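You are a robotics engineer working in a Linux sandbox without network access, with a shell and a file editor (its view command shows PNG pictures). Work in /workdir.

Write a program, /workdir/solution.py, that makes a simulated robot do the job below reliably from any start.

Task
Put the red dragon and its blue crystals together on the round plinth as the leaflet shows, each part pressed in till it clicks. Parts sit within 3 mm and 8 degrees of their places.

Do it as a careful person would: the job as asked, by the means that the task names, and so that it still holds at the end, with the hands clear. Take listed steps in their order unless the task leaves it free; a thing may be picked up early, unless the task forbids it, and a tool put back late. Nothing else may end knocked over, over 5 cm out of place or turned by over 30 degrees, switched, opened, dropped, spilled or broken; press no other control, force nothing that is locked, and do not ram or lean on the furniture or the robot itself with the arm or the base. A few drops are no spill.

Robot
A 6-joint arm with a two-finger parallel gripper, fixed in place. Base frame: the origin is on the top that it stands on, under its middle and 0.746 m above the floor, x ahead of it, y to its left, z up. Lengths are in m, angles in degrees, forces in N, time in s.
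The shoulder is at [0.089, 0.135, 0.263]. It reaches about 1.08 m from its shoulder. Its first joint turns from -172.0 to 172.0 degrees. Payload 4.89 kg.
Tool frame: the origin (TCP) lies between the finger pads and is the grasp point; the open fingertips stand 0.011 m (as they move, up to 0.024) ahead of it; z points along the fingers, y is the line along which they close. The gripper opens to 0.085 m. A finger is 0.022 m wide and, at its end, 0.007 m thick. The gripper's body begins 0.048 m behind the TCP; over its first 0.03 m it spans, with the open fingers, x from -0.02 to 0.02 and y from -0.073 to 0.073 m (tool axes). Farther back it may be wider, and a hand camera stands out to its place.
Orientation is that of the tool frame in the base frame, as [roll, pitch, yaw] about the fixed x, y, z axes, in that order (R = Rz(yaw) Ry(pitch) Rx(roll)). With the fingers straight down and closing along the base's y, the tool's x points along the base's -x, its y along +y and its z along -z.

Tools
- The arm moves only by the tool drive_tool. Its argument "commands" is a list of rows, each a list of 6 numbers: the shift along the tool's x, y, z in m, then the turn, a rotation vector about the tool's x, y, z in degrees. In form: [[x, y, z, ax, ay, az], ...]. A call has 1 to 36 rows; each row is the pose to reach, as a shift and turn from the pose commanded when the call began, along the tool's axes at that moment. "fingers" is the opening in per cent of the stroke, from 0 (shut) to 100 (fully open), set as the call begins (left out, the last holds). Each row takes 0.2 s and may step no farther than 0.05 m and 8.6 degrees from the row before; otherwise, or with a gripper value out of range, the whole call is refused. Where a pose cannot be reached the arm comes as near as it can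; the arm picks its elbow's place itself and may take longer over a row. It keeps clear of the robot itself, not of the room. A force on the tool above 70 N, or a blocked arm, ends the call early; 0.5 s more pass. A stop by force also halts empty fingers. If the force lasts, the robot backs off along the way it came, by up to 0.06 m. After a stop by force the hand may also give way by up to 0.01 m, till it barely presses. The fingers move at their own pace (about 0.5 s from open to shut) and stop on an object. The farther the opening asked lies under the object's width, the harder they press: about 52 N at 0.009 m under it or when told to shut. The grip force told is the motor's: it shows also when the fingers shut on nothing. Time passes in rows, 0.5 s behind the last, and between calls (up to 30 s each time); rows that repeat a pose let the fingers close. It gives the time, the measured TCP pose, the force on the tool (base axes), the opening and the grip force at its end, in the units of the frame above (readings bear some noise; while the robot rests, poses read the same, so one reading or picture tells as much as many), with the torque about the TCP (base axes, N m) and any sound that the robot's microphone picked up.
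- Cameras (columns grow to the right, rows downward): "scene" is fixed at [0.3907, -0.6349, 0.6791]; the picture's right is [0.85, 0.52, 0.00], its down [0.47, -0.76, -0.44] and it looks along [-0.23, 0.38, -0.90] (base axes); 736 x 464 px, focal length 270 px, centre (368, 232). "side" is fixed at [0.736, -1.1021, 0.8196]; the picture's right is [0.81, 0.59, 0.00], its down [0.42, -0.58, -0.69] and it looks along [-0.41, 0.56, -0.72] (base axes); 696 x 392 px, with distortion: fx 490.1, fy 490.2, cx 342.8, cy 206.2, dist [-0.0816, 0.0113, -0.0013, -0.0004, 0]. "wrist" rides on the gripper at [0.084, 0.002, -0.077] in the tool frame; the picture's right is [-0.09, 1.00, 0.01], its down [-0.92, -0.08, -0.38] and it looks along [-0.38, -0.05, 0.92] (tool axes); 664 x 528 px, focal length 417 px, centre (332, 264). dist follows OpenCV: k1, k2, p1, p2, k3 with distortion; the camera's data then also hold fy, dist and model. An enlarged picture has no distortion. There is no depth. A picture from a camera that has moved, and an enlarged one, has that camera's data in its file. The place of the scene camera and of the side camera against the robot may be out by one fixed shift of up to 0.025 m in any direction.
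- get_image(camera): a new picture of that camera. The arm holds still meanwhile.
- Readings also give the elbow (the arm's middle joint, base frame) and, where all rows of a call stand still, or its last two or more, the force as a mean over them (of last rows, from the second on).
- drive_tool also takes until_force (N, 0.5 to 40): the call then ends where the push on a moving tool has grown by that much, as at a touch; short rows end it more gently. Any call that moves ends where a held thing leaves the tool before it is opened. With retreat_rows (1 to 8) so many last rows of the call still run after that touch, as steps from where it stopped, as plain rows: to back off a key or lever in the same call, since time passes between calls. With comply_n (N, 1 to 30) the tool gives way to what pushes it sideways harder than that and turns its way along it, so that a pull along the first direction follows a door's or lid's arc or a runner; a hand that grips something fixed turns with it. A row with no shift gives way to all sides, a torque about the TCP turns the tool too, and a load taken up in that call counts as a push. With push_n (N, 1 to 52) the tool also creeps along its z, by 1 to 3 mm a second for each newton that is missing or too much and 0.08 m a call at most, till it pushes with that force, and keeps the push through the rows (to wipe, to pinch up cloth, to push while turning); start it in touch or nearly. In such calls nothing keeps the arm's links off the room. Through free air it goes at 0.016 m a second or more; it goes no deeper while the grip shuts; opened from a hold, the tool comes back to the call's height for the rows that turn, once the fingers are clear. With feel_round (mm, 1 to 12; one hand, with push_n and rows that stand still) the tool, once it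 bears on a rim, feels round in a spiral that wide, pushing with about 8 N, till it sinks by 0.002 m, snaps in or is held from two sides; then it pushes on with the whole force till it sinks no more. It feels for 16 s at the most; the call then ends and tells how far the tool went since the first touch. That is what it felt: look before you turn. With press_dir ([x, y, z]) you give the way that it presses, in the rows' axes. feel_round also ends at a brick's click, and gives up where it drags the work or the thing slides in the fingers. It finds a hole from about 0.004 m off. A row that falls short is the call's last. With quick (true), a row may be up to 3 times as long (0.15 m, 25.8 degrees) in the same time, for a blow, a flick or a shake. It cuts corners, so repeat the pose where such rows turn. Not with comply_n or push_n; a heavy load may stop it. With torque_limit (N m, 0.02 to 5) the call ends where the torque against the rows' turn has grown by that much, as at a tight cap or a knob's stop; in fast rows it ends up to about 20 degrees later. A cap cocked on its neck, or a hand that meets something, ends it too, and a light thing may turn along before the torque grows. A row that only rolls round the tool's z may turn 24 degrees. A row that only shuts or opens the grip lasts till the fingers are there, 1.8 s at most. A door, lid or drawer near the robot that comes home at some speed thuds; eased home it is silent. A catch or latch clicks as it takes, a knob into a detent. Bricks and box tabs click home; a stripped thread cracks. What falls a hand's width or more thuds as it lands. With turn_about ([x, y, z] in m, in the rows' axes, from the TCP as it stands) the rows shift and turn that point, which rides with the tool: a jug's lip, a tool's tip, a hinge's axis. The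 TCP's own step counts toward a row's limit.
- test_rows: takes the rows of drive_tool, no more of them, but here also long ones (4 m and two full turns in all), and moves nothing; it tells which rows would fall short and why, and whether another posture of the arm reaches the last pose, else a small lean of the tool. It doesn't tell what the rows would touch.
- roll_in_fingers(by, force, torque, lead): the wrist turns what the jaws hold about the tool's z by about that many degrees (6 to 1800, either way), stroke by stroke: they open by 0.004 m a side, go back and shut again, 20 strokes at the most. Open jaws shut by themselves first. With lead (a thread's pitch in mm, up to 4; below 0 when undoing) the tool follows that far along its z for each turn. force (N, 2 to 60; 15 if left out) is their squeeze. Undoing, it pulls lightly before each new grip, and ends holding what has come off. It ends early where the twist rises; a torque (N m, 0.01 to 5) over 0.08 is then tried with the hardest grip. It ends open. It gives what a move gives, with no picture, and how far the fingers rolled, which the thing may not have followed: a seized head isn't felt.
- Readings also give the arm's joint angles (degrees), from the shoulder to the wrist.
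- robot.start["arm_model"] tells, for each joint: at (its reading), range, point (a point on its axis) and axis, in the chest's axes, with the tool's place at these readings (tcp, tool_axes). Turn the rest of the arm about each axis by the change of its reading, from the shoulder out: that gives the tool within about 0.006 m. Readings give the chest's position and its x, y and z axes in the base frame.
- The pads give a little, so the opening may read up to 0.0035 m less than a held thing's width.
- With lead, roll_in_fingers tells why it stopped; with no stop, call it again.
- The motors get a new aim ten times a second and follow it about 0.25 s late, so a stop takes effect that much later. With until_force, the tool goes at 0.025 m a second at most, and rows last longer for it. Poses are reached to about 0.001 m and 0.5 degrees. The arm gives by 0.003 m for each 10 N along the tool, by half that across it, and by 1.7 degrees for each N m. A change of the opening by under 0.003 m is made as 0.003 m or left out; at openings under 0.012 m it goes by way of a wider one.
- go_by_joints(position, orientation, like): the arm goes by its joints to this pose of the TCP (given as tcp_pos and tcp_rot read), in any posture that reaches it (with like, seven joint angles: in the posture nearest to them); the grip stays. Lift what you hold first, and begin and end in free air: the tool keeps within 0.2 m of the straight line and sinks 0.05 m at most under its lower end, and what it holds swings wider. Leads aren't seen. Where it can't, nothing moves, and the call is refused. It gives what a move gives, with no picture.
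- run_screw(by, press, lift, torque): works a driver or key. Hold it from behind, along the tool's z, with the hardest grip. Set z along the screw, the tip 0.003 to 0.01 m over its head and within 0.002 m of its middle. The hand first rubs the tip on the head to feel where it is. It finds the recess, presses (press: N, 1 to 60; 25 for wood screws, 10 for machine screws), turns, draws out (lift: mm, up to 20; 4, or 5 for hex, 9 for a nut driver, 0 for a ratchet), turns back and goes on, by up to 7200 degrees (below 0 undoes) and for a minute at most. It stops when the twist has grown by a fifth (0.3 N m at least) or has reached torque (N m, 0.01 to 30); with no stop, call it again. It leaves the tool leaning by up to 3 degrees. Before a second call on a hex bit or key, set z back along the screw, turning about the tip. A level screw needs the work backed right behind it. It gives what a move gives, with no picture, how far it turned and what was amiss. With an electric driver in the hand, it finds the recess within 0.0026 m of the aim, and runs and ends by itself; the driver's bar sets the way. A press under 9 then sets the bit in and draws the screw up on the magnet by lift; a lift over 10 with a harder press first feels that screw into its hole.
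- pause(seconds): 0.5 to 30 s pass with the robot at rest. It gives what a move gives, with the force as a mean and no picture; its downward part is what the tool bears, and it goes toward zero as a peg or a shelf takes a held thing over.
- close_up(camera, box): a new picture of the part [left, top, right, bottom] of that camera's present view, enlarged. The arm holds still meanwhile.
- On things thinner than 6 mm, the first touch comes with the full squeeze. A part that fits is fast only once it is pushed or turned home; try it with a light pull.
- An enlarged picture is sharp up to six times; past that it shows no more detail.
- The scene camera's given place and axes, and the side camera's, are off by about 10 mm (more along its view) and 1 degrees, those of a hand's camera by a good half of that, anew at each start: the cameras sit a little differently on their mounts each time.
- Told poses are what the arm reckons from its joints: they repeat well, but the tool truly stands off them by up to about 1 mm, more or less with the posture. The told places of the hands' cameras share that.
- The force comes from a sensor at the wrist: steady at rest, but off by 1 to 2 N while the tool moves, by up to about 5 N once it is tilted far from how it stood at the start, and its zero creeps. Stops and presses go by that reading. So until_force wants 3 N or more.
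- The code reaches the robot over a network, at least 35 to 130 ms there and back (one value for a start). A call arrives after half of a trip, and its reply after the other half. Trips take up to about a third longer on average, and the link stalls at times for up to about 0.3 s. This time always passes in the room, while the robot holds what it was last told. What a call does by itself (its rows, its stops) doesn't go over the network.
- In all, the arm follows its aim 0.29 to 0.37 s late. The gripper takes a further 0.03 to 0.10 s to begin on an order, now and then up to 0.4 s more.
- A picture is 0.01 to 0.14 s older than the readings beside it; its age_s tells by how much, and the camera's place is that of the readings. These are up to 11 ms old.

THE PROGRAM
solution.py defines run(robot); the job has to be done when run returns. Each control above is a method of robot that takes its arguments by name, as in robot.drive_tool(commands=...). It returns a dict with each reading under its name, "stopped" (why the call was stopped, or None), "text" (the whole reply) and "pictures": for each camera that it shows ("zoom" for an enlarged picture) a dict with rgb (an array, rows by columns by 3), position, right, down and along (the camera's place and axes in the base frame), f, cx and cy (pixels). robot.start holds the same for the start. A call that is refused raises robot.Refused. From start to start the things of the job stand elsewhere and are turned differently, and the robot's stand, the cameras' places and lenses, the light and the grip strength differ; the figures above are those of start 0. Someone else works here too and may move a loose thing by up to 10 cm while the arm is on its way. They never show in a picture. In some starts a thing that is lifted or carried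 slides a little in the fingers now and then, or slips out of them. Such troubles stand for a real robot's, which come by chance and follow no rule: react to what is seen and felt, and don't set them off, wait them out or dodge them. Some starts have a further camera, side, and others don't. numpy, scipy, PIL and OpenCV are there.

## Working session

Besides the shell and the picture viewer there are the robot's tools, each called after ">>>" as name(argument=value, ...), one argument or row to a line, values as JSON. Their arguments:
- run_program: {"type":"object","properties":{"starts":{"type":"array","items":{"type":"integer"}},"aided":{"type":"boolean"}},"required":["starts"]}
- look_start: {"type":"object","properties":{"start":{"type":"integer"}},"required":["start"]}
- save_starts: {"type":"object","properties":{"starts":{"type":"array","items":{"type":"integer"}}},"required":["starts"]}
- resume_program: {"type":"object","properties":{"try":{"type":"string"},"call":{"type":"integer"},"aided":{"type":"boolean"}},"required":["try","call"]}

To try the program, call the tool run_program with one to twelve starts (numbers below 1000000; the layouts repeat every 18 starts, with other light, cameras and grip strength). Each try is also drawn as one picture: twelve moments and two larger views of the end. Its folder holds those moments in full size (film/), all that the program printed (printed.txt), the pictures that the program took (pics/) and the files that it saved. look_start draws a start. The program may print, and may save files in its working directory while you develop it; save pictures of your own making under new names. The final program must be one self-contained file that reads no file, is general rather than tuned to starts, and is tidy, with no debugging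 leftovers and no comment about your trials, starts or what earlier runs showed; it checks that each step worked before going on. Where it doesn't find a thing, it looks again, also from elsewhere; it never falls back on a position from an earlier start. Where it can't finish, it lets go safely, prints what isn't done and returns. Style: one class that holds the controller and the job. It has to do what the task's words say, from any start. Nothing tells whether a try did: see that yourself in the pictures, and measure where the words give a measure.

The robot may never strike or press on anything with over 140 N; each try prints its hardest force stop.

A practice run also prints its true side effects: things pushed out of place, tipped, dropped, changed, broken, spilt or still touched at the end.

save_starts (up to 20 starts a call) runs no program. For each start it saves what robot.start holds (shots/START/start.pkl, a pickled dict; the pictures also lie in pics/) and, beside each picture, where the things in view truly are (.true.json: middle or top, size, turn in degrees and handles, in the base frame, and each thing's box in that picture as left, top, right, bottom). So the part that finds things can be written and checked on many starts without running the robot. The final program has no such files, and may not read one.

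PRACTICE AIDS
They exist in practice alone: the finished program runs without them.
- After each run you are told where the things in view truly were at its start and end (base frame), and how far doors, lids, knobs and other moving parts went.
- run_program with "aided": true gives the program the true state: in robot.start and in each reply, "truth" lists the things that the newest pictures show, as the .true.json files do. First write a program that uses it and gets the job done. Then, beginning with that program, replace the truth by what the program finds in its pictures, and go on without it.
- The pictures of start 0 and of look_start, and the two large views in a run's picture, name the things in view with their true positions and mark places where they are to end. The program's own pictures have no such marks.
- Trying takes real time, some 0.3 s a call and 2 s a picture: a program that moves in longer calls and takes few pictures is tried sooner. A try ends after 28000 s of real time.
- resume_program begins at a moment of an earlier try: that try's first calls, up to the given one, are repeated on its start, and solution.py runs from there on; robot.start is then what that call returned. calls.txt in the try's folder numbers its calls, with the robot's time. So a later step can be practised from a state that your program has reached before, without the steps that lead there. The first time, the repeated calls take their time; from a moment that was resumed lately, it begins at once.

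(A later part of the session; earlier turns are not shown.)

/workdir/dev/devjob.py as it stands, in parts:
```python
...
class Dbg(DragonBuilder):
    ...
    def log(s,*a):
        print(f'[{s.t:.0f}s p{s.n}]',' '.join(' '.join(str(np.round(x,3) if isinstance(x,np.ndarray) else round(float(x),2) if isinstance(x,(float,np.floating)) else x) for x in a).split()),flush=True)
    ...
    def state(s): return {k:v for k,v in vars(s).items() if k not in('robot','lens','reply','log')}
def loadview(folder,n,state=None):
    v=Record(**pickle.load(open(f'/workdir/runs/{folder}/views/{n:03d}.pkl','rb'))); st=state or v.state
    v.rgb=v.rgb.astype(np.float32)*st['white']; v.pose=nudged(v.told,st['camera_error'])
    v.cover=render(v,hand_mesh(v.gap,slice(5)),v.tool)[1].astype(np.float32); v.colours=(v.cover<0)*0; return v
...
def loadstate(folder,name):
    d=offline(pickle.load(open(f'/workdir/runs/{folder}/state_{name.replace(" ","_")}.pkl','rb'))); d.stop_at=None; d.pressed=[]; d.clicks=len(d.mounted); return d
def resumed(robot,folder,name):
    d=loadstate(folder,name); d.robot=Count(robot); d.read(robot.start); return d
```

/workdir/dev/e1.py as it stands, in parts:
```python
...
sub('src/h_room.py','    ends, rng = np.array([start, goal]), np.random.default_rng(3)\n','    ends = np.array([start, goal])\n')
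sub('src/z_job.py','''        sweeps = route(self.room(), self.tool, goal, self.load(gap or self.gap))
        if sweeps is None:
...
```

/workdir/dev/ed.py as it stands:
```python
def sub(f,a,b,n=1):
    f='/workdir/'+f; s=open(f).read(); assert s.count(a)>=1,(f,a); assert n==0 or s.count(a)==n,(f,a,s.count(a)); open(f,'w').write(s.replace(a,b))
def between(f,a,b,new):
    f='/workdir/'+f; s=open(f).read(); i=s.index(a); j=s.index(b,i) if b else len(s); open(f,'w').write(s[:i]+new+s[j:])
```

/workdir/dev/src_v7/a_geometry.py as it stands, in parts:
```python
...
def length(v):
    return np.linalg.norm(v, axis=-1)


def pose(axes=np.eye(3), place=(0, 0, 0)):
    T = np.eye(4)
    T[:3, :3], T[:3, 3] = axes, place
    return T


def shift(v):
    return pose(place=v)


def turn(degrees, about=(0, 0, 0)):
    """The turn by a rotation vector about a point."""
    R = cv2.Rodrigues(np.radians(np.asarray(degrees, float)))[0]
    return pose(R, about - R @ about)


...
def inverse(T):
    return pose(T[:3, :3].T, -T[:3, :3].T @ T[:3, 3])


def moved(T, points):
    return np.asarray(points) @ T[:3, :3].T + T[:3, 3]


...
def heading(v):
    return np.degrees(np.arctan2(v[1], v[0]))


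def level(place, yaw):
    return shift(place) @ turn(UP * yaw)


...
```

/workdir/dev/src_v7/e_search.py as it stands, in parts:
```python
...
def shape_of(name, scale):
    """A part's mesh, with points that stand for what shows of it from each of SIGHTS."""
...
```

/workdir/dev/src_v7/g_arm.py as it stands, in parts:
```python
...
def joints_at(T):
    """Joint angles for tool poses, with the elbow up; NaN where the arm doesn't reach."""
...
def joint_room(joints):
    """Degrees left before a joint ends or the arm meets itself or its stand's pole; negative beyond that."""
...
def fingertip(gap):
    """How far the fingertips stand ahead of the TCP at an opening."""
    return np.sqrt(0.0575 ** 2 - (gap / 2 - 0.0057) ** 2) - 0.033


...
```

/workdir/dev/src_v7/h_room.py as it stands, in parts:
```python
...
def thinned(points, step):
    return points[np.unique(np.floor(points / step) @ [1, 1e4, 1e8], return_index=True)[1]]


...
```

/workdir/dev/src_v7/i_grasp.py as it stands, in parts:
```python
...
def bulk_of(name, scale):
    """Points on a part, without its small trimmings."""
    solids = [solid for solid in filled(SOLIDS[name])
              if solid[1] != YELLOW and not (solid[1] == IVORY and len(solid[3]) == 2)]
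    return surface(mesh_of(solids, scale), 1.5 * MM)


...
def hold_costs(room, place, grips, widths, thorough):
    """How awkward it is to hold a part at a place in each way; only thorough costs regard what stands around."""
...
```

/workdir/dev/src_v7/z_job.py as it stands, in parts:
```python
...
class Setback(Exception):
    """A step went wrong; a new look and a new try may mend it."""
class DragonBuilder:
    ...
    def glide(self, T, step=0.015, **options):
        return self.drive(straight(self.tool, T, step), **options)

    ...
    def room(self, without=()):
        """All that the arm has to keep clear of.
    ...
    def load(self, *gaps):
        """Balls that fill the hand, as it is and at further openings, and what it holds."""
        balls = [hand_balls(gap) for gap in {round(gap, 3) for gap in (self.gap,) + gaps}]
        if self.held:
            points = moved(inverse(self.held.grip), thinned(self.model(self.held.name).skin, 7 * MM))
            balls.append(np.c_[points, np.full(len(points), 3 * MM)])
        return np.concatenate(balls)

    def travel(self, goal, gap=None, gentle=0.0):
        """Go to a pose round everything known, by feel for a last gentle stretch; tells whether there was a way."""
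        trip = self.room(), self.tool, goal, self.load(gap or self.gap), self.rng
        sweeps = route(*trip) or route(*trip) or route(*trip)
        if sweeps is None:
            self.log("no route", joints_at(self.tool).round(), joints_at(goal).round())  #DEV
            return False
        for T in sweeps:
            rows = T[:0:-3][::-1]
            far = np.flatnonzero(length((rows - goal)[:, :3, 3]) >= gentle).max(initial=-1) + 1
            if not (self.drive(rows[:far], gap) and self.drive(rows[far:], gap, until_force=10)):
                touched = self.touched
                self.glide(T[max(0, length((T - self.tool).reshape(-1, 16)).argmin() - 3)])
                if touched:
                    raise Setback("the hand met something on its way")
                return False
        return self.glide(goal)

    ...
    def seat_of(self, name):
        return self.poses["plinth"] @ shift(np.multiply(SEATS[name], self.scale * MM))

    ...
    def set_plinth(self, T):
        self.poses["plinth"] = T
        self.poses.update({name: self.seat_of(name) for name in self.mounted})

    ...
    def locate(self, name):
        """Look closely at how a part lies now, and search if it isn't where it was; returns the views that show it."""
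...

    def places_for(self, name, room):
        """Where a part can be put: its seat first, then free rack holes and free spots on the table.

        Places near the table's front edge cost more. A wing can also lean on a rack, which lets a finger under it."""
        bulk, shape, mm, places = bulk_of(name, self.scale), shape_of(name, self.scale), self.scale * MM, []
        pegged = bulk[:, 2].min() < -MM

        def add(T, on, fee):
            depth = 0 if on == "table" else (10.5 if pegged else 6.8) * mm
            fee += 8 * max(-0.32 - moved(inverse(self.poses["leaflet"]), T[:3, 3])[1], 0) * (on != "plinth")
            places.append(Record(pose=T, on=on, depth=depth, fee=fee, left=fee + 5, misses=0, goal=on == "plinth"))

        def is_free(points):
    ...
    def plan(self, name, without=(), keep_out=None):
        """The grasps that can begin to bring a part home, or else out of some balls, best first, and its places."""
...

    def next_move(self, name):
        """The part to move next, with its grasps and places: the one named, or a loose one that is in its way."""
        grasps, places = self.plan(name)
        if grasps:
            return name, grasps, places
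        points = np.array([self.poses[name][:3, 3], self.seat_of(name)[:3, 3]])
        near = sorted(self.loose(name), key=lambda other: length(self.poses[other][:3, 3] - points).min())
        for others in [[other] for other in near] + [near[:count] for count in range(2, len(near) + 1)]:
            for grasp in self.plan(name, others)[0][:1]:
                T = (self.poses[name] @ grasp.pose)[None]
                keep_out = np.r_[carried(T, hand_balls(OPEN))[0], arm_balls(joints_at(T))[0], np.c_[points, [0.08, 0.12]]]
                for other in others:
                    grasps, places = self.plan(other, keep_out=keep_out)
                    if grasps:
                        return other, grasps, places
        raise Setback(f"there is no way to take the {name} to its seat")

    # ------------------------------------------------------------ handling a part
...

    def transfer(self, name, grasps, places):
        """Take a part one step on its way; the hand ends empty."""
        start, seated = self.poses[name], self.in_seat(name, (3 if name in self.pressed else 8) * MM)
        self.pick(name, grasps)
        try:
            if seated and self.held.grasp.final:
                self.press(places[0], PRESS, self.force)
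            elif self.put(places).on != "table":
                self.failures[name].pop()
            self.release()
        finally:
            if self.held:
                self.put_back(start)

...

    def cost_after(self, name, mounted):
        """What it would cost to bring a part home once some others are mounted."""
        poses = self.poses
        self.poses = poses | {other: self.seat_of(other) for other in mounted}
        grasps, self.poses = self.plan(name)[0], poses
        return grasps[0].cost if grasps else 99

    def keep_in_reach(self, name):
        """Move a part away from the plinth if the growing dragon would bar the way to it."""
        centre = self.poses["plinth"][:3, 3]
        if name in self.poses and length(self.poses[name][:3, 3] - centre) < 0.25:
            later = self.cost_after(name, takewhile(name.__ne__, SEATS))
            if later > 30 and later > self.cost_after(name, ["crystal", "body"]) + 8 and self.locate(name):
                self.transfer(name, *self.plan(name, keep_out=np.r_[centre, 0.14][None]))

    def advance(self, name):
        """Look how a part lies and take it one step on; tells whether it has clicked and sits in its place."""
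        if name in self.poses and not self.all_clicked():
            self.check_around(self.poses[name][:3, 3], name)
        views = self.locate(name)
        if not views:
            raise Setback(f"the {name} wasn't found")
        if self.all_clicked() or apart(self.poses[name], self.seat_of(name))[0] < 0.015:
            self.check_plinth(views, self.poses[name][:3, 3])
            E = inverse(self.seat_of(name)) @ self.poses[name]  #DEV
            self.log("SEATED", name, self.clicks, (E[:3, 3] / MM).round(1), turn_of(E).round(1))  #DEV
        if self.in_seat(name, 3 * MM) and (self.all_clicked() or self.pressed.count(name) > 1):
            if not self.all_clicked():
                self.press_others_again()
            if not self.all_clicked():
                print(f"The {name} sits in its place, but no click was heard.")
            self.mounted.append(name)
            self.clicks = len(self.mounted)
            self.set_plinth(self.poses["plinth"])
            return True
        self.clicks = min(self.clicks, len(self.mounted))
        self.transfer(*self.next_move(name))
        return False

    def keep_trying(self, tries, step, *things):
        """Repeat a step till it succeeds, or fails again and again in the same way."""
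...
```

```bash
cd /workdir && cat src/g_arm.py | sed -n 1,84p; cat dev/fake.py; ls dev/*.py | tr '\n' ' '
```

```text
# ---------------------------------------------------------------- the arm and the hand

SHOULDER = np.array([0.06, 0.0, 0.263])
UPPER_ARM, FOREARM, WRIST_ASIDE, WRIST_LINK, HAND = 0.425, 0.392, 0.134, 0.1, 0.2419


def joints_at(T):
    """Joint angles for tool poses, with the elbow up; NaN where the arm doesn't reach."""
    wrist = T[..., :3, 3] - HAND * T[..., :3, 2] - SHOULDER
    with np.errstate(invalid="ignore"):
        pan = np.arctan2(wrist[..., 1], wrist[..., 0]) - np.arcsin(WRIST_ASIDE / length(wrist[..., :2]))
        out = np.stack([np.cos(pan), np.sin(pan), 0 * pan], -1)
        aside = np.cross(UP, out)
        link = unit(np.cross(T[..., :3, 2], aside))
        wrist = wrist - WRIST_LINK * link
        far, high = (wrist * out).sum(-1), wrist[..., 2]
        elbow = np.arccos((far ** 2 + high ** 2 - UPPER_ARM ** 2 - FOREARM ** 2) / (2 * UPPER_ARM * FOREARM))
    lift = np.arctan2(far, high) - np.arctan2(FOREARM * np.sin(elbow), UPPER_ARM + FOREARM * np.cos(elbow))
    return np.degrees(np.stack([
        pan, lift, elbow, lift + elbow + np.arctan2(link[..., 2], (link * out).sum(-1)),
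        np.radians(angle(T[..., :3, 2], aside)),
        np.arctan2((link * T[..., :3, 1]).sum(-1), -(link * T[..., :3, 0]).sum(-1))], -1))


def joint_room(joints):
    """Degrees left before a joint ends or the arm meets itself or its stand's pole; negative beyond that."""
    pan, lift, elbow, pitch, swing, roll = np.moveaxis(joints, -1, 0)
    pole = (complex(*POLE) * MM - complex(*SHOULDER[:2])) * np.exp(-1j * np.radians(pan))
    bend = UPPER_ARM * np.sin(np.radians(lift))
    wrist = bend + FOREARM * np.sin(np.radians(lift + elbow))
    to_pole = np.min([abs(pole - bend) - 0.1, abs(pole - bend - 0.035) - 0.105, abs(pole - wrist + 0.04j) - 0.097,
                      abs(pole - np.clip(pole.real, bend, wrist)) - 0.087,
                      abs(pole - np.minimum(bend, 0) - WRIST_ASIDE * 1j) - 0.107], 0)
    return np.nan_to_num(np.min([
        np.degrees(to_pole / abs(pole)), pan + 135, 118 - pan, lift + 12, 100 - lift, elbow - 14, 157 - elbow,
        pitch + 20, 260 - pitch, swing - 24, 141 - swing, np.maximum(108 - swing, 103 - abs(pitch - 120)),
        171 - abs(roll)], 0), nan=-90)


def arm_at(joints):
    """Tool poses for joint angles, and the corners of the arm from the shoulder to the flange."""
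    pan, lift, elbow, pitch, swing, roll = np.radians(np.moveaxis(joints, -1, 0))[..., None]
    out = np.concatenate([np.cos(pan), np.sin(pan), 0 * pan], -1)
    aside = np.cross(UP, out)
    link = out * np.cos(pitch - lift - elbow) + UP * np.sin(pitch - lift - elbow)
    z = aside * np.cos(swing) + np.cross(aside, link) * np.sin(swing)
    y = link * np.sin(roll) - np.cross(z, link) * np.cos(roll)
    bend = SHOULDER + UPPER_ARM * (out * np.sin(lift) + UP * np.cos(lift))
    wrist = bend + FOREARM * (out * np.sin(lift + elbow) + UP * np.cos(lift + elbow))
    middle = wrist + WRIST_ASIDE * aside + WRIST_LINK * link
    T = np.zeros(pan.shape[:-1] + (4, 4)) + np.eye(4)
    T[..., :3, :] = np.stack([np.cross(y, z), y, z, middle + HAND * z], -1)
    return T, np.stack([SHOULDER + WRIST_ASIDE * aside, bend + WRIST_ASIDE * aside, bend, wrist,
                        wrist + WRIST_ASIDE * aside, middle, middle + 0.07 * z], -2)


def fingertip(gap):
    """How far the fingertips stand ahead of the TCP at an opening."""
    return np.sqrt(0.0575 ** 2 - (gap / 2 - 0.0057) ** 2) - 0.033


def hand_solids(gap):
    """Pads, finger links, palm, camera and the box opposite it, with x as the line along which the fingers close."""
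    x, z = gap / 2 / MM, fingertip(gap) / MM
    far = np.hypot(x - 5.1, z + 32.5)
    swing = np.arctan2(z + 32.5, x - 5.1) - np.arccos((far ** 2 + 31.8 ** 2 - 48 ** 2) / (2 * far * 31.8))
    knee = [30.6 + 31.8 * np.cos(swing), 0, -88 + 31.8 * np.sin(swing)]
    return [("block", BLACK, BOTH, [[x + 3.75, 0, z - 37.5, 3.75, 11], [x + 3.75, 0, z, 3.75, 11]]),
            ("block", BLACK, BOTH, [[x + 22, 0, z - 56, 8, 7.5], [x + 13, 0, z - 45, 12, 7.5],
                                    [x + 9, 0, z - 32, 5, 7.5], [x + 8, 0, z - 6, 3.5, 7.5]]),
            ("bar", BLACK, BOTH, [[13.2, 0, -77.5, 6, 19.5], [x * 1.08 + 7, 0, z - 40.5, 5.5, 19.5]]),
            ("bar", BLACK, BOTH, [knee + [8, 13.5], [x + 24.5, 0, z - 47, 6, 13.5]]),
            ("bar", BLACK, BOTH, [[30.6, 0, -83.5, 7, 7], knee + [7, 13]]),
            ("block", BLACK, ONE, [[0, 0, -100, 42, 30], [0, 0, -78, 40, 20], [0, 0, -63, 20, 16]]),
            ("disc", BLACK, ONE, [[0, 0, -190, 44], [0, 0, -140, 40], [0, 0, -90, 38]]),
            ("bar", BLACK, ONE, [[0, -101, -126, 16, 16], [0, -83, -80, 16, 16]]),
            ("bar", BLACK, ONE, [[0, -35, -138, 10, 7], [0, -88, -108, 10, 7]]),
            ("block", BLACK, ONE, [[0, 46, -135, 22, 15], [0, 46, -88, 22, 15]])]


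def hand_mesh(gap, pieces=slice(None)):
    mesh = mesh_of(hand_solids(gap)[pieces])
    mesh.points = moved(turn(90 * UP), mesh.points)
    return mesh
from devjob import *
from t16 import why
def random_layout(seed):
    r=np.random.default_rng(seed); d=Fake.__new__(Fake); d.scale=[0.9,0.96,1.03][seed//10%3]; d.table=r.uniform(-.01,0.002); d.sizes={'stand':1.0,'leaflet':1.0}
    h=r.choice([90,90,90,135,135,180,-90])+r.uniform(-5,5)
    y={90:(60,210),135:(30,120),180:(80,210),-90:(-200,-150)}[int(round(h/45)*45)]
    B=turn(UP*h)@shift([-r.uniform(.52,.6),-r.uniform(*y)*MM,d.table])
    P=d.poses={'stand':np.eye(4),'leaflet':B@level([r.uniform(-.05,.05),r.uniform(.25,.29),0],r.uniform(-6,6))}
    for w,k,x in zip(WINGS,RACKS,(-1,1)):
        P[k]=B@shift([.19*x,0,0]); P[w]=P[k]@shift(UP*RACK_TOP*d.scale*MM)@turn([0,2.3*x,0])
    for n in ['plinth','body','tail','head','neck','crystal']:
        tree=cKDTree(np.concatenate([moved(T,d.model(o).skin) for o,T in P.items()]))
        while True:
            if n=='plinth': T=B@level([r.uniform(-.09,.09),r.uniform(-.16,.03),0],r.uniform(0,360)); pts=moved(T,d.model(n).skin[::7])
            else:
                ups=[u for u in RESTS[n] if u[2]!=1]; up=ups[r.integers(len(ups))]
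                tilt=pose(Rotation.align_vectors(UP,up)[0].as_matrix())@shift(-shape_of(n,d.scale).middle); b=bulk_of(n,d.scale)
                x=r.uniform(*{'body':(-.4,-.15),'tail':(-.35,.1)}.get(n,(-.07,.39)))
                T=B@level([x,r.uniform(-.265,.12),-moved(tilt,b)[:,2].min()],r.uniform(0,360))@tilt; pts=moved(T,b[::3])
                if length((pts-P['plinth'][:3,3])[:,:2]).min()<.089*d.scale or (abs(pts[:,:2]-[.006,-.032])<[.146,.183]).all(1).any(): continue
            if tree.query(pts,distance_upper_bound=.003)[0].min()>1: P[n]=T; break
    return d
class Fake(Dbg):
    t=0; quiet=True; force=0; robot=Record(Refused=ZeroDivisionError)
    def press(s,*a): s.clicks+=1; s.story+='p'
    def log(s,*a):
        s.lines.append(a)
        if not s.quiet: super().log(*a)
    def drive(s,poses,gap=None,**o):
        if not len(poses): return True
        s.tool=np.array(poses[-1]); s.t+=.2*len(poses)+.5
        if gap is not None: s.gap=round(float(min(gap,OPEN)),4)
        return True
    def check_around(s,p,but): list(islice(s.look_round(p,0.05,0.38,list(s.poses.keys()-{"stand","leaflet"})),1))
    def locate(s,n):
        sh=shape_of(n,s.scale); k=len(list(islice(s.look_round(moved(s.poses[n],sh.middle),sh.radius,sought=[n]),2)))
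        if k<2: s.log('SETBACK','fewviews')
        return [1]
    def check_plinth(s,*a): pass
    def check_held(s): return 1
    def aim(s,p,v): return True
    def pick(s,name,grasps):
        T=s.poses[name]; grasp=s.reach_for(name,grasps)
        s.tool=T@grasp.pose; s.gap=round(grasp.width,4); s.held=Record(name=name,grip=grasp.pose,grasp=grasp); del s.poses[name]
        s.story+=f' {name[0] if name!=s.tag else ""}h{grasps_of(name,s.scale).hold[grasp.number]}'
        p=moved(inverse(grasp.pose),np.multiply(HOLDS[name][grasps_of(name,s.scale).hold[grasp.number]][0],s.scale*MM)); dd=min((fingertip(grasp.width)-p[2])/MM,11-abs(p[0])/MM)
        if dd<5: s.story+=f'({dd:.0f})'
    def lower(s,place):
        s.tool=place.pose@s.held.grip; s.story+={'plinth':'P','table':'T'}.get(place.on,'R')
        if place.on=='plinth' and s.held.grasp.final: s.clicks+=1
        return True
    def put_back(s,T): s.tool=T@s.held.grip; s.story+='B'; s.release()
    def next_move(s,n):
        try: return super().next_move(n)
        except Setback: raise KeyError
def play(seed,quiet=True):
    if seed<100: d=loadstate(sorted(glob.glob(f'/workdir/runs/*_start{seed}/state_crystal.pkl'))[-1].split('/')[-2],'crystal'); d.__class__=Fake
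    else: d=random_layout(seed)
    d.camera=loadstate('018_start5','head').camera; d.mounted=[]; d.held=None; d.clicks=0; d.pressed=[]; d.failures={n:[] for n in SEATS}; d.gap=OPEN; d.lines=[]; d.quiet=quiet; d.story=''; d.last_seen={}
    d.on_table=[moved(d.poses[n],shape_of(n,d.scale).middle) for n in SEATS if n in d.poses and n not in WINGS]
    c=d.poses['plinth'][:3,3]; d.tool=level([*c[:2],.36],heading(c-SHOULDER)+166)@turn([180,0,0]); t0=time.time()
    while joint_room(joints_at(d.tool))<2: d.tool=turn(UP*2,SHOULDER)@d.tool
    for n in SEATS:
        d.tag=n; d.story+=' |'+n[:2]
        try:
            if n=="tail":
                for o in ("neck","head"):
                    with suppress(Setback): d.keep_in_reach(o)
            if n in d.poses and os.environ.get("ONLY",n).count(n): d.keep_trying(16,d.advance,n); continue
        except (KeyError,Setback) as e:
            d.story+=' FAIL'+('r' if isinstance(e,Setback) else '')
            if not quiet: why(d,n); why(d,n,d.seat_of(n))
        d.mounted.append(n); d.clicks=len(d.mounted); d.set_plinth(d.poses['plinth'])
    print(seed,d.story,'| noroute',sum(l[0]=='no route' for l in d.lines),'setb',sum(l[0]=='SETBACK' for l in d.lines),f'{time.time()-t0:.0f}s',flush=True); return d
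if __name__=='__main__':
    for s in sys.argv[1:]: play(int(s),len(sys.argv)>2)
dev/base.py dev/build.py dev/cal0.py dev/core.py dev/data.py dev/devjob.py dev/e1.py dev/e2.py dev/e3.py dev/ed.py dev/exp.py dev/export.py dev/fake.py dev/fit0.py dev/fitcal.py dev/pr.py dev/refit.py dev/sol_dev.py dev/spec.py dev/st.py dev/t1.py dev/t10.py dev/t11.py dev/t12.py dev/t13.py dev/t14.py dev/t15.py dev/t16.py dev/t17.py dev/t18.py dev/t19.py dev/t2.py dev/t20.py dev/t21.py dev/t22.py dev/t23.py dev/t24.py dev/t25.py dev/t26.py dev/t3.py dev/t30.py dev/t31.py dev/t32.py dev/t33.py dev/t34.py dev/t35.py dev/t36.py dev/t37.py dev/t4.py dev/t5.py dev/t6.py dev/t7.py dev/t8.py dev/t9.py dev/tri0.py dev/x_flat.py 
```

```bash
cd /workdir/dev && cat > drops.py <<'EOF'
# drop a part at a random place near its way and see whether the planner gets it home
from fake import *
def dropped(name,seed):
    r=np.random.default_rng(seed)
    d=loadstate(sorted(glob.glob(f'/workdir/runs/*_start{seed%18}/state_crystal.pkl'))[-1].split('/')[-2],'crystal'); d.__class__=Fake
    d.camera=loadstate('018_start5','head').camera; d.held=None; d.pressed=[]; d.failures={n:[] for n in SEATS}; d.gap=OPEN; d.lines=[]; d.story=''; d.last_seen={}
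    d.on_table=[moved(d.poses[n],shape_of(n,d.scale).middle) for n in SEATS if n in d.poses and n not in WINGS]
    d.scale=0.96; d.mounted=list(takewhile(name.__ne__,SEATS)); d.clicks=len(d.mounted); d.set_plinth(d.poses['plinth']); d.tag=name
    a=d.poses.pop(name)[:3,3]; c=d.poses['plinth'][:3,3]; tree=d.room().cloud.tree; b=bulk_of(name,d.scale)
    while True:
        ups=[u for u in RESTS[name] if u[2]!=1]; up=ups[r.integers(len(ups))]
        tilt=pose(Rotation.align_vectors(UP,up)[0].as_matrix())@shift(-shape_of(name,d.scale).middle)
        p=a+(c-a)*r.random()**1.5+r.normal(size=3)*0.05
        T=level([*p[:2],d.table-moved(tilt,b)[:,2].min()],r.uniform(0,360))@tilt; pts=moved(T,b[::3])
        if length((pts-c)[:,:2]).min()<.089*d.scale or (abs(pts[:,:2]-[.006,-.032])<[.146,.183]).all(1).any(): continue
        if (abs(moved(inverse(d.poses['leaflet']),pts)[:,:2])<[.212,.097]).all(1).any(): continue
        if tree.query(pts,distance_upper_bound=.002)[0].min()>1: break
    d.poses[name]=T
    d.tool=level([*c[:2],.36],heading(c-SHOULDER)+166)@turn([180,0,0])
    while joint_room(joints_at(d.tool))<2: d.tool=turn(UP*2,SHOULDER)@d.tool
    return d
if __name__=='__main__':
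    name=sys.argv[1].replace('_',' '); bad=0
    for seed in range(int(sys.argv[2]),int(sys.argv[3])):
        d=dropped(name,seed); t0=time.time(); up=d.poses[name][2,:3].round(1)
        try: d.keep_trying(16,d.advance,name)
        except (KeyError,Setback) as e: d.story+=' FAIL'+('r' if isinstance(e,Setback) else ''); bad+=1
        print(name,seed,up,d.story,f'{time.time()-t0:.0f}s',flush=True)
    print(name,'bad',bad)
EOF
(timeout 560 python3 drops.py right_wing 0 40 > /tmp/a.txt 2>&1 &  timeout 560 python3 drops.py left_wing 0 40 > /tmp/b.txt 2>&1; wait); cat /tmp/a.txt /tmp/b.txt
```

```text
right wing 0 [ 0.2  1.  -0. ]  FAIL 2s
right wing 1 [-0.1 -1.  -0. ]  h2(5)T h7R h0P 5s
right wing 2 [ 0.2  1.  -0. ]  h2T h2(2)T h11R h0P 5s
right wing 3 [-0.1 -1.  -0. ]  h2(5)T h7R h0P 4s
right wing 4 [ 0.2  1.  -0. ]  h2(2)T h11R h0P 5s
right wing 5 [-0.1 -1.  -0. ]  h2(5)T h7P h0p 4s
right wing 6 [ 0.2  1.  -0. ]  h2(2)T h11R h0P 5s
right wing 7 [ 0.2  1.  -0. ]  h2(2)T h11P h0p 5s
right wing 8 [-0.1 -1.  -0. ]  FAIL 2s
right wing 9 [-0.1 -1.  -0. ]  h2(5)T h7P h0p 3s
right wing 10 [-0.1 -1.  -0. ]  h2(5)T h7P h0p 5s
right wing 11 [-0.1 -1.  -0. ]  h2(5)T h7P h0p 5s
right wing 12 [-0.1 -1.  -0. ]  h2(3)T h7R h0P 3s
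right wing 13 [ 0.2  1.  -0. ]  h2(2)T h11P h0p 4s
right wing 14 [-0.1 -1.  -0. ]  h3(2)T h7P h0p 3s
right wing 15 [ 0.2  1.  -0. ]  h2(2)T h11P h0p 3s
right wing 16 [-0.1 -1.  -0. ]  h2(5)T h7R h0P 4s
right wing 17 [-0.1 -1.  -0. ]  h2(2)T h7P h0p 3s
right wing 18 [ 0.2  1.  -0. ]  h2(2)T h11R h0P 3s
right wing 19 [ 0.2  1.  -0. ]  h2(2)T h12(4)R h0P 5s
right wing 20 [-0.1 -1.  -0. ]  h2(5)T h7R h0P 4s
right wing 21 [ 0.2  1.  -0. ]  h2(2)T h11R h0P 4s
right wing 22 [-0.1 -1.  -0. ]  h2(2)T h7P h0p 4s
right wing 23 [ 0.2  1.  -0. ]  h2(2)T h11P h0p 4s
right wing 24 [-0.1 -1.  -0. ]  h2(5)T h7P h0p 4s
right wing 25 [-0.1 -1.  -0. ]  h2(5)T h7P h0p 5s
right wing 26 [ 0.2  1.  -0. ]  h2(2)T h11P h0p 3s
right wing 27 [-0.1 -1.  -0. ]  h2(5)T h7P h0p 3s
right wing 28 [ 0.2  1.  -0. ]  h2(2)T h11P h0p 5s
right wing 29 [ 0.2  1.  -0. ]  h2(2)T h12(5)P h0p 5s
right wing 30 [ 0.2  1.  -0. ]  h2(2)T h12(4)R h0P 3s
right wing 31 [-0.1 -1.  -0. ]  h2(5)T h7P h0p 4s
right wing 32 [ 0.2  1.  -0. ]  h2(2)T h11R h0P 4s
right wing 33 [ 0.2  1.  -0. ]  h2(2)T h11P h0p 3s
right wing 34 [-0.1 -1.  -0. ]  h2(5)T h7R h0P 4s
right wing 35 [-0.1 -1.  -0. ]  h2(5)T h7P h0p 4s
right wing 36 [-0.1 -1.  -0. ]  h2(5)T h7P h0p 4s
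right wing 37 [ 0.2  1.  -0. ]  h2(2)T h12(4)R h0P 5s
right wing 38 [-0.1 -1.  -0. ]  h2(5)T h6(5)P h0p 4s
right wing 39 [ 0.2  1.  -0. ]  h2(2)T h12(4)R h0P 4s
right wing bad 2
left wing 0 [-0.2  1.  -0. ]  h2T h2(2)T h8R h0P 9s
left wing 1 [-0.2  1.  -0. ]  h2(2)T h8R h0P 5s
left wing 2 [-0.2  1.  -0. ]  h2T h2(2)T h8R h0P 8s
left wing 3 [-0.2  1.  -0. ]  FAIL 1s
left wing 4 [-0.2  1.  -0. ]  FAIL 1s
left wing 5 [ 0.1 -1.  -0. ]  FAIL 1s
left wing 6 [ 0.1 -1.  -0. ]  FAIL 1s
left wing 7 [ 0.1 -1.  -0. ]  h2(5)T h12R h0P 6s
left wing 8 [-0.2  1.  -0. ]  h2(2)T h8R h0P 6s
left wing 9 [-0.2  1.  -0. ]  h2T h2(2)T h8R h0P 8s
left wing 10 [ 0.1 -1.  -0. ]  h2(5)T h12R h0P 8s
left wing 11 [-0.2  1.  -0. ]  h2(2)T h8R h0P 6s
left wing 12 [-0.2  1.  -0. ]  h2(2)T h8R h0P 6s
left wing 13 [-0.2  1.  -0. ]  h3(2)T h2(2)T h8R h0P 8s
left wing 14 [ 0.1 -1.  -0. ]  FAIL 5s
left wing 15 [-0.2  1.  -0. ]  h3(2)T h7(2)P h0p 5s
left wing 16 [ 0.1 -1.  -0. ]  FAIL 1s
left wing 17 [-0.2  1.  -0. ]  h2(2)T h8R h0P 5s
left wing 18 [-0.2  1.  -0. ]  h2(2)T h8R h0P 5s
left wing 19 [ 0.1 -1.  -0. ]  h2(5)T h12R h0P 6s
left wing 20 [ 0.1 -1.  -0. ]  h2(5)T h12R h0P 5s
left wing 21 [ 0.1 -1.  -0. ]  h2(5)T h2(5)T h12R h0P 11s
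left wing 22 [-0.2  1.  -0. ]  h2(2)T h8R h0P 4s
left wing 23 [-0.2  1.  -0. ]  FAIL 1s
left wing 24 [-0.2  1.  -0. ]  FAIL 1s
left wing 25 [-0.2  1.  -0. ]  h2(2)T h8R h0P 5s
left wing 26 [-0.2  1.  -0. ]  h3(5)T h2(2)T h8R h0P 7s
left wing 27 [-0.2  1.  -0. ]  FAIL 1s
left wing 28 [-0.2  1.  -0. ]  h3(2)T h8R h0P 6s
left wing 29 [-0.2  1.  -0. ]  h2(2)T h8R h0P 5s
left wing 30 [-0.2  1.  -0. ]  nh3T h3(2)T h7(2)R h0P 14s
left wing 31 [ 0.1 -1.  -0. ]  h2T h2(5)T h12R h0P 9s
left wing 32 [-0.2  1.  -0. ]  FAIL 1s
left wing 33 [-0.2  1.  -0. ]  h3(2)T h7(2)P h0p 5s
left wing 34 [ 0.1 -1.  -0. ]  h2(5)T h2(5)T h12R h0P 9s
left wing 35 [ 0.1 -1.  -0. ]  FAIL 1s
left wing 36 [ 0.1 -1.  -0. ]  FAIL 1s
left wing 37 [ 0.1 -1.  -0. ]  h2(5)T h12R h0P 8s
left wing 38 [ 0.1 -1.  -0. ]  h2(5)T h2(5)T h12R h0P 9s
left wing 39 [ 0.1 -1.  -0. ]  h2(3)T h12R h0P 9s
left wing bad 12
```

```bash
cd /workdir/dev && ( (timeout 280 python3 drops.py tail 0 30; timeout 280 python3 drops.py crystal 0 30) > /tmp/a.txt 2>&1 &  (timeout 190 python3 drops.py neck 0 30; timeout 190 python3 drops.py head 0 30;  timeout 190 python3 drops.py body 0 30) > /tmp/b.txt 2>&1; wait); cat /tmp/a.txt /tmp/b.txt | grep -E "FAIL|bad"; cat /tmp/a.txt /tmp/b.txt | cut -d' ' -f1 | uniq -c; cd ../runs; for r in 037 038 039 040 041 042 043 044; do grep -h "slipped out" ${r}_*/log.txt | sed 's/.*SETBACK the //; s/ slipped.*//' ; done | sort | uniq -c; ls -d 03[7-9]_* 04[0-4]_* | wc -l
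```

```text
crystal 22 [ 0. -1.  0.]  FAIL 1s
crystal bad 1
body bad 0
     23 tail
     31 crystal
     12 neck
     18 head
     31 body
     10 body
      5 crystal
      3 head
      1 left wing
      3 neck
      2 right wing
      8 tail
52grep: 038_*/log.txt: No such file or directory
grep: 039_*/log.txt: No such file or directory
grep: 040_*/log.txt: No such file or directory
grep: 042_*/log.txt: No such file or directory
```

```bash
cd /workdir && tail -4 runs/044_start124/calls.txt | cut -c1-150; cat dev/x_flat.py; cat src/e_search.py | sed -n 1,45p; cat src/a_geometry.py | sed -n 1,83p
```

```text
453 704.7 s drive_tool
454 704.8 s close_up
455 708.0 s drive_tool
456 709.0 s drive_tool
import sys,resource; sys.path.insert(0,'/workdir/dev')
from devjob import *
class X(Dbg):
    def places_for(s,n,room):
        P=[p for p in super().places_for(n,room) if p.on!='plinth']
        for p in P: p.goal=p.on!='table'
        return P
    def free_spots(s,room,r): return list(super().free_spots(room,r)) or list(super().free_spots(room,.75*r))
    def lay(s,n,sign):
        s.locate(n); g,P=s.plan(n); g=[x for x in g if x.final]
        s.pick(n,g); s.lift()
        P=[p for p in P if p.on=='table' and p.pose[2,1]*sign>0]; room=s.room(); C=[]
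        for p in P:
            # held leaning by 55 degrees from flat, root on the table
            T=p.pose@turn([-50*sign,0,0]); T=shift(UP*(s.table+.004-moved(T,bulk_of(n,s.scale))[:,2].min()))@T
            C.append((hold_costs(room,T,s.held.grip[None],np.array([.013]),True)[0],T))
        C.sort(key=lambda c:c[0]); s.log('lay',C[0][0],C[0][1][2,:3])
        s.travel(shift(.02*UP)@C[0][1]@s.held.grip); s.glide(C[0][1]@s.held.grip); s.release(); s.failures[n]=[]
    def step(s,n):
        if not s.locate(n): raise Setback('not found')
        if s.poses[n][2,2]>.98: s.log('UPRIGHT'); return True
        s.transfer(*s.next_move(n))
    def run(s):
        s.keep_trying(3,s.survey)
        for k,n in enumerate(WINGS):
            try:
                s.lay(n,(-1)**(k+startno())); s.keep_trying(6,s.step,n)
            except Setback as e: s.log('FAILED',e); break
def run(robot):
    sys.stdout,out=open('log.txt','w'),sys.stdout
    try: X(Count(robot)).run()
    except Exception: traceback.print_exc(file=sys.stdout)
    sys.stdout.flush(); sys.stdout=out; L=open('log.txt').readlines()
    print(L[-1][:150].strip(),'| setbacks',sum('SETBACK' in l for l in L),'upright',sum('UPRIGHT' in l for l in L))
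# ---------------------------------------------------------------- finding a part by its colours

SIGHTS = directions(240)


def soft(x):
    return np.clip(0.5 + 0.5 * x, 0, 1)


def evidence(view):
    """For each colour of the models, how much each pixel speaks for or against it."""
    rgb = cv2.GaussianBlur(view.rgb, (0, 0), 0.7)
    warm, yellow = redness(rgb), np.log((rgb[..., 1] + 10) / (rgb[..., 2] + 10))
    red, tint = warm - 0.25 * yellow, np.hypot(warm, yellow)
    red = soft((red - np.clip(np.percentile(red[::4, ::4], 40), 0.15, 0.4) - 0.3) / 0.1)
    warm = soft((warm - np.clip(np.median(warm[::4, ::4]), 0.1, 0.45) - 0.2) / 0.08)
    blue = soft((blueness(rgb) - 0.35) / 0.12)
    pale = soft((0.7 * np.clip(np.median(tint[::4, ::4]), 0.3, 0.6) - tint) / 0.08)
    pale *= soft((rgb[..., 1] - 60) / 20) * (1 - blue)
    votes = np.zeros((VAGUE + 1,) + red.shape, np.float32)
    votes[RED], votes[BLUE], votes[SKIN] = 2 * red - 1, 2 * blue - 1, warm - 0.5
    votes[GREY] = votes[IVORY] = 0.4 * pale - 0.2 - 0.8 * (red + blue)
    votes[YELLOW] = 0.2 - 0.8 * red - 0.5 * pale
    return votes


@cache
def shape_of(name, scale):
    """A part's mesh, with points that stand for what shows of it from each of SIGHTS."""
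    mesh = mesh_of(SOLIDS[name], scale)
    middle = (mesh.points.min(0) + mesh.points.max(0)) / 2
    radius = length(mesh.points - middle).max()
    points, colours, areas = [], [], []
    for sight in SIGHTS:
        right = unit(np.cross(sight, UP))
        view = Record(pose=pose(np.c_[right, np.cross(sight, right), sight], middle - 0.3 * sight),
                      f=31 * 0.3 / radius, centre=np.array([32, 32]), rgb=np.empty((65, 65)))
        shown, near = render(view, mesh, np.eye(4))
        at = np.argwhere(shown >= 0)
        areas.append(len(at) * (radius / 31) ** 2)
        at = at[np.sort(np.arange(160) * 0.618034 % 1 * len(at)).astype(int)]
        points.append(view.pose[:3, 3] + rays(view, at[:, ::-1]) / near[tuple(at.T)][:, None])
        colours.append(mesh.colours[mesh.patches[shown[tuple(at.T)]]])
    points, colours = np.array(points), np.array(colours)
    heart = points[np.isin(colours, (RED, BLUE, SKIN))].mean(0)
from contextlib import suppress
from functools import cache, lru_cache
from itertools import islice, product, takewhile
from types import SimpleNamespace as Record

import cv2
import numpy as np
from scipy import ndimage
from scipy.interpolate import CubicSpline
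from scipy.sparse.csgraph import dijkstra
from scipy.spatial import ConvexHull, cKDTree
from scipy.spatial.transform import Rotation

MM = 0.001
UP = np.array([0.0, 0.0, 1.0])


# ---------------------------------------------------------------- poses

def unit(v):
    v = np.asarray(v, float)
    return v / np.maximum(np.linalg.norm(v, axis=-1, keepdims=True), 1e-12)


def length(v):
    return np.linalg.norm(v, axis=-1)


def pose(axes=np.eye(3), place=(0, 0, 0)):
    T = np.eye(4)
    T[:3, :3], T[:3, 3] = axes, place
    return T


def shift(v):
    return pose(place=v)


def turn(degrees, about=(0, 0, 0)):
    """The turn by a rotation vector about a point."""
    R = cv2.Rodrigues(np.radians(np.asarray(degrees, float)))[0]
    return pose(R, about - R @ about)


def turn_of(T):
    return Rotation.from_matrix(T[:3, :3]).as_rotvec(degrees=True)


def inverse(T):
    return pose(T[:3, :3].T, -T[:3, :3].T @ T[:3, 3])


def moved(T, points):
    return np.asarray(points) @ T[:3, :3].T + T[:3, 3]


def nudged(T, step, about=(0, 0, 0)):
    """T after a small step (mm, degrees) in its own axes."""
    return T @ shift(np.asarray(step[:3]) * MM) @ turn(step[3:6], about)


def apart(A, B):
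    """Distance and angle between two poses."""
    return length(A[:3, 3] - B[:3, 3]), length(turn_of(inverse(A) @ B))


def angle(a, b):
    return np.degrees(np.arccos(np.clip((unit(a) * unit(b)).sum(-1), -1, 1)))


def heading(v):
    return np.degrees(np.arctan2(v[1], v[0]))


def level(place, yaw):
    return shift(place) @ turn(UP * yaw)


def directions(count):
    """Evenly spread unit vectors."""
    k = np.arange(count) + 0.5
    z, around = 1 - 2 * k / count, k * np.pi * (3 - 5 ** 0.5)
    return np.c_[np.sqrt(1 - z * z) * np.cos(around), np.sqrt(1 - z * z) * np.sin(around), z]
```

```bash
cd /workdir/dev && cat > /tmp/e3.py <<'EOF'
import sys; sys.path.insert(0,'/workdir/dev')
from ed import *
sub('src/z_job.py','''    def transfer(self, name, grasps, places):''','''    def drag(self, name):
        """Set the fingertips on a part that can't be gripped where it lies, and draw it toward the open."""
        room, T = self.room([name]), self.poses[name]
        points = moved(T, thinned(bulk_of(name, self.scale), 3 * MM))
        central = points[np.argsort(length((points - moved(T, shape_of(name, self.scale).heart))[:, :2]))[:40]]
        top = central[central[:, 2].argmax()]

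        def crowding(way):
            free = room.cloud.tree.query(points + np.linspace(0.2, 1, 5)[:, None, None] * way)[0].min(1)
            return (self.cost_with(name, {name: shift(way) @ T}) / 30 + 5 * self.edge_fee(top + way)
                    + 10 * np.exp(-free.min() / (3 * MM)) + np.exp(-free[-1] / 0.03))

        way = min((moved(turn(UP * yaw), [0.04, 0, 0]) for yaw in range(0, 360, 30)), key=crowding)
        hands = np.array([turn(UP * yaw) @ turn([180, 0, 0]) @ turn([0, lean, 0]) @ shift(-fingertip(0) * UP)
                          for yaw in range(0, 360, 20) for lean in (0, -20, 20)])
        costs = sum(hold_costs(room, shift(top + k * way), hands, np.zeros(len(hands)), True) for k in (0, 0.5, 1))
        for k in np.argsort(costs)[:8]:
            hand = shift(top) @ hands[k]
            if costs[k] < np.inf and self.travel(shift(0.02 * UP) @ hand, 0, 0.03):
                self.glide(shift(-8 * MM * UP) @ hand, 0.002, until_force=4)
                self.log("drag", way, "touch", (self.tool - hand)[2, 3] / MM, self.force)  #DEV
                self.glide(shift(way) @ self.tool, 0.004, until_force=12)
                self.log("dragged", (self.tool - hand)[:3, 3] / MM, self.force)  #DEV
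                self.poses[name] = shift((self.tool - hand)[:3, 3] * [1, 1, 0]) @ T
                self.glide(shift(STAND_OFF * UP) @ self.tool)
                return
        raise Setback(f"there is no way to take the {name} to its seat")

    def transfer(self, name, grasps, places):''')
sub('src/z_job.py',"self.load(gap or self.gap)","self.load(self.gap if gap is None else gap)")
sub('src/z_job.py','''            fee += 8 * max(-0.32 - moved(inverse(self.poses["leaflet"]), T[:3, 3])[1], 0) * (on != "plinth")
''','''            fee += self.edge_fee(T[:3, 3]) * (on != "plinth")
''')
sub('src/z_job.py','''    def places_for(self, name, room):
        """Where a part can be put: its seat first, then free rack holes and free spots on the table.

        Places near the table's front edge cost more. A wing can also lean on a rack, which lets a finger under it."""
''','''    def edge_fee(self, place):
        """What it costs to put a part near the table's front edge."""
        return 8 * max(-0.32 - moved(inverse(self.poses["leaflet"]), place)[1], 0)

    def places_for(self, name, room):
        """Where a part can be put: its seat first, then free rack holes and free spots on the table.

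        A wing can also lean on a rack, which lets a finger under it."""
''')
between('src/z_job.py','    def cost_after(self, name, mounted):','    def advance(self, name):','''    def keep_in_reach(self, name):
        """Move a part away from the plinth if the growing dragon would bar the way to it."""
        centre = self.poses["plinth"][:3, 3]
        if name in self.poses and length(self.poses[name][:3, 3] - centre) < 0.25:
            later = self.cost_with(name, {other: self.seat_of(other) for other in takewhile(name.__ne__, SEATS)})
            if later > 30 and later > self.cost_with(name, {}) + 8 and self.locate(name):
                self.transfer(name, *self.plan(name, keep_out=np.r_[centre, 0.14][None]))

''')
sub('src/z_job.py','''    def next_move(self, name):
        """The part to move next, with its grasps and places: the one named, or a loose one that is in its way."""
''','''    def cost_with(self, name, changes):
        """What it would cost to bring a part home if some things stood elsewhere."""
        poses = self.poses
        self.poses = poses | changes
        grasps, self.poses = self.plan(name)[0], poses
        return grasps[0].cost if grasps else 99

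    def next_move(self, name):
        """The part to take next, with its grasps and places: the one named, a loose one that is in its way, or None."""
''')
sub('src/z_job.py','''                        return other, grasps, places
        raise Setback(f"there is no way to take the {name} to its seat")
''','''                        return other, grasps, places
        return None
''')
sub('src/z_job.py','''        self.transfer(*self.next_move(name))
        return False
''','''        if move := self.next_move(name):
            self.transfer(*move)
        else:
            self.drag(name)
        return False
''')
sub('dev/fake.py','''    def next_move(s,n):
        try: return super().next_move(n)
''','''    def drag(s,n):
        s.story+=' D'
        try: return super().drag(n)
''')
EOF
python3 /tmp/e3.py && cat > /workdir/solution.py <<'EOF'
import sys,resource; sys.path.insert(0,'/workdir/dev')
from devjob import *
def run(robot):
    sys.stdout,out=open('log.txt','w'),sys.stdout
    try:
        d=resumed(robot,'044_start124','right wing'); d.poses=loadview('044_start124',103).state['poses']
        d.keep_trying(16,d.advance,'right wing'); print('done')
    except Exception: traceback.print_exc(file=sys.stdout)
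    sys.stdout.flush(); sys.stdout=out; L=open('log.txt').readlines()
    print(L[-1][:150].strip(),'| setbacks',sum('SETBACK' in l for l in L))
EOF
for s in 3 4 5 6; do python3 drops.py left_wing $s $((s+1)) | head -1; done
```

```text
left wing 3 [-0.2  1.  -0. ]  D h2(2)T h8R h0P 28s
left wing 4 [-0.2  1.  -0. ]  D FAIL 4s
left wing 5 [ 0.1 -1.  -0. ]  D h2(2)T h12R h0P 16s
left wing 6 [ 0.1 -1.  -0. ]  D h2T h2(5)T h12R h0P 38s
```

>>> resume_program(
  try="044_start124",
  call=456,
  aided=true,
)

```text
start 124: the program ran to its end; ended at 1704 s after 518 calls; force stops 0; side effects: the hand isn't clear of drake tail; picture: runs/045_start124/film.png
truly, at the start (base frame, m): dragon plinth middle [0.149, -0.526, 0.004], turned -124.0 degrees; crystal cluster middle [0.315, -0.499, 0.001], turned 166.0 degrees; dragon body middle [0.044, -0.772, 0.016], turned 180.0 degrees; dragon tail middle [0.24, -0.67, 0.012], turned -69.0 degrees; dragon wing middle [0.152, -0.781, 0.059], turned 95.0 degrees; dragon wing middle [0.113, -0.299, 0.059], turned 95.0 degrees; dragon neck middle [0.283, -0.398, 0.001], turned 18.0 degrees; dragon head middle [0.372, -0.528, 0.0], turned 169.0 degrees; leaflet middle [-0.142, -0.49, 0.131], turned 94.0 degrees
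truly, at the end (base frame, m): dragon plinth middle [0.149, -0.526, 0.004], turned -124.0 degrees; crystal cluster middle [0.086, -0.529, 0.035], turned 146.0 degrees; dragon body middle [0.156, -0.531, 0.047], turned -124.0 degrees; dragon tail middle [0.198, -0.58, 0.102], turned -127.0 degrees; dragon wing middle [0.193, -0.476, 0.125], turned -124.0 degrees; dragon wing middle [0.113, -0.299, 0.059], turned 95.0 degrees; dragon neck middle [0.283, -0.398, 0.001], turned 18.0 degrees; dragon head middle [0.372, -0.528, 0.0], turned 169.0 degrees; leaflet middle [-0.142, -0.49, 0.131], turned 94.0 degrees
core.Setback: a part didn't click home | setbacks 0
```

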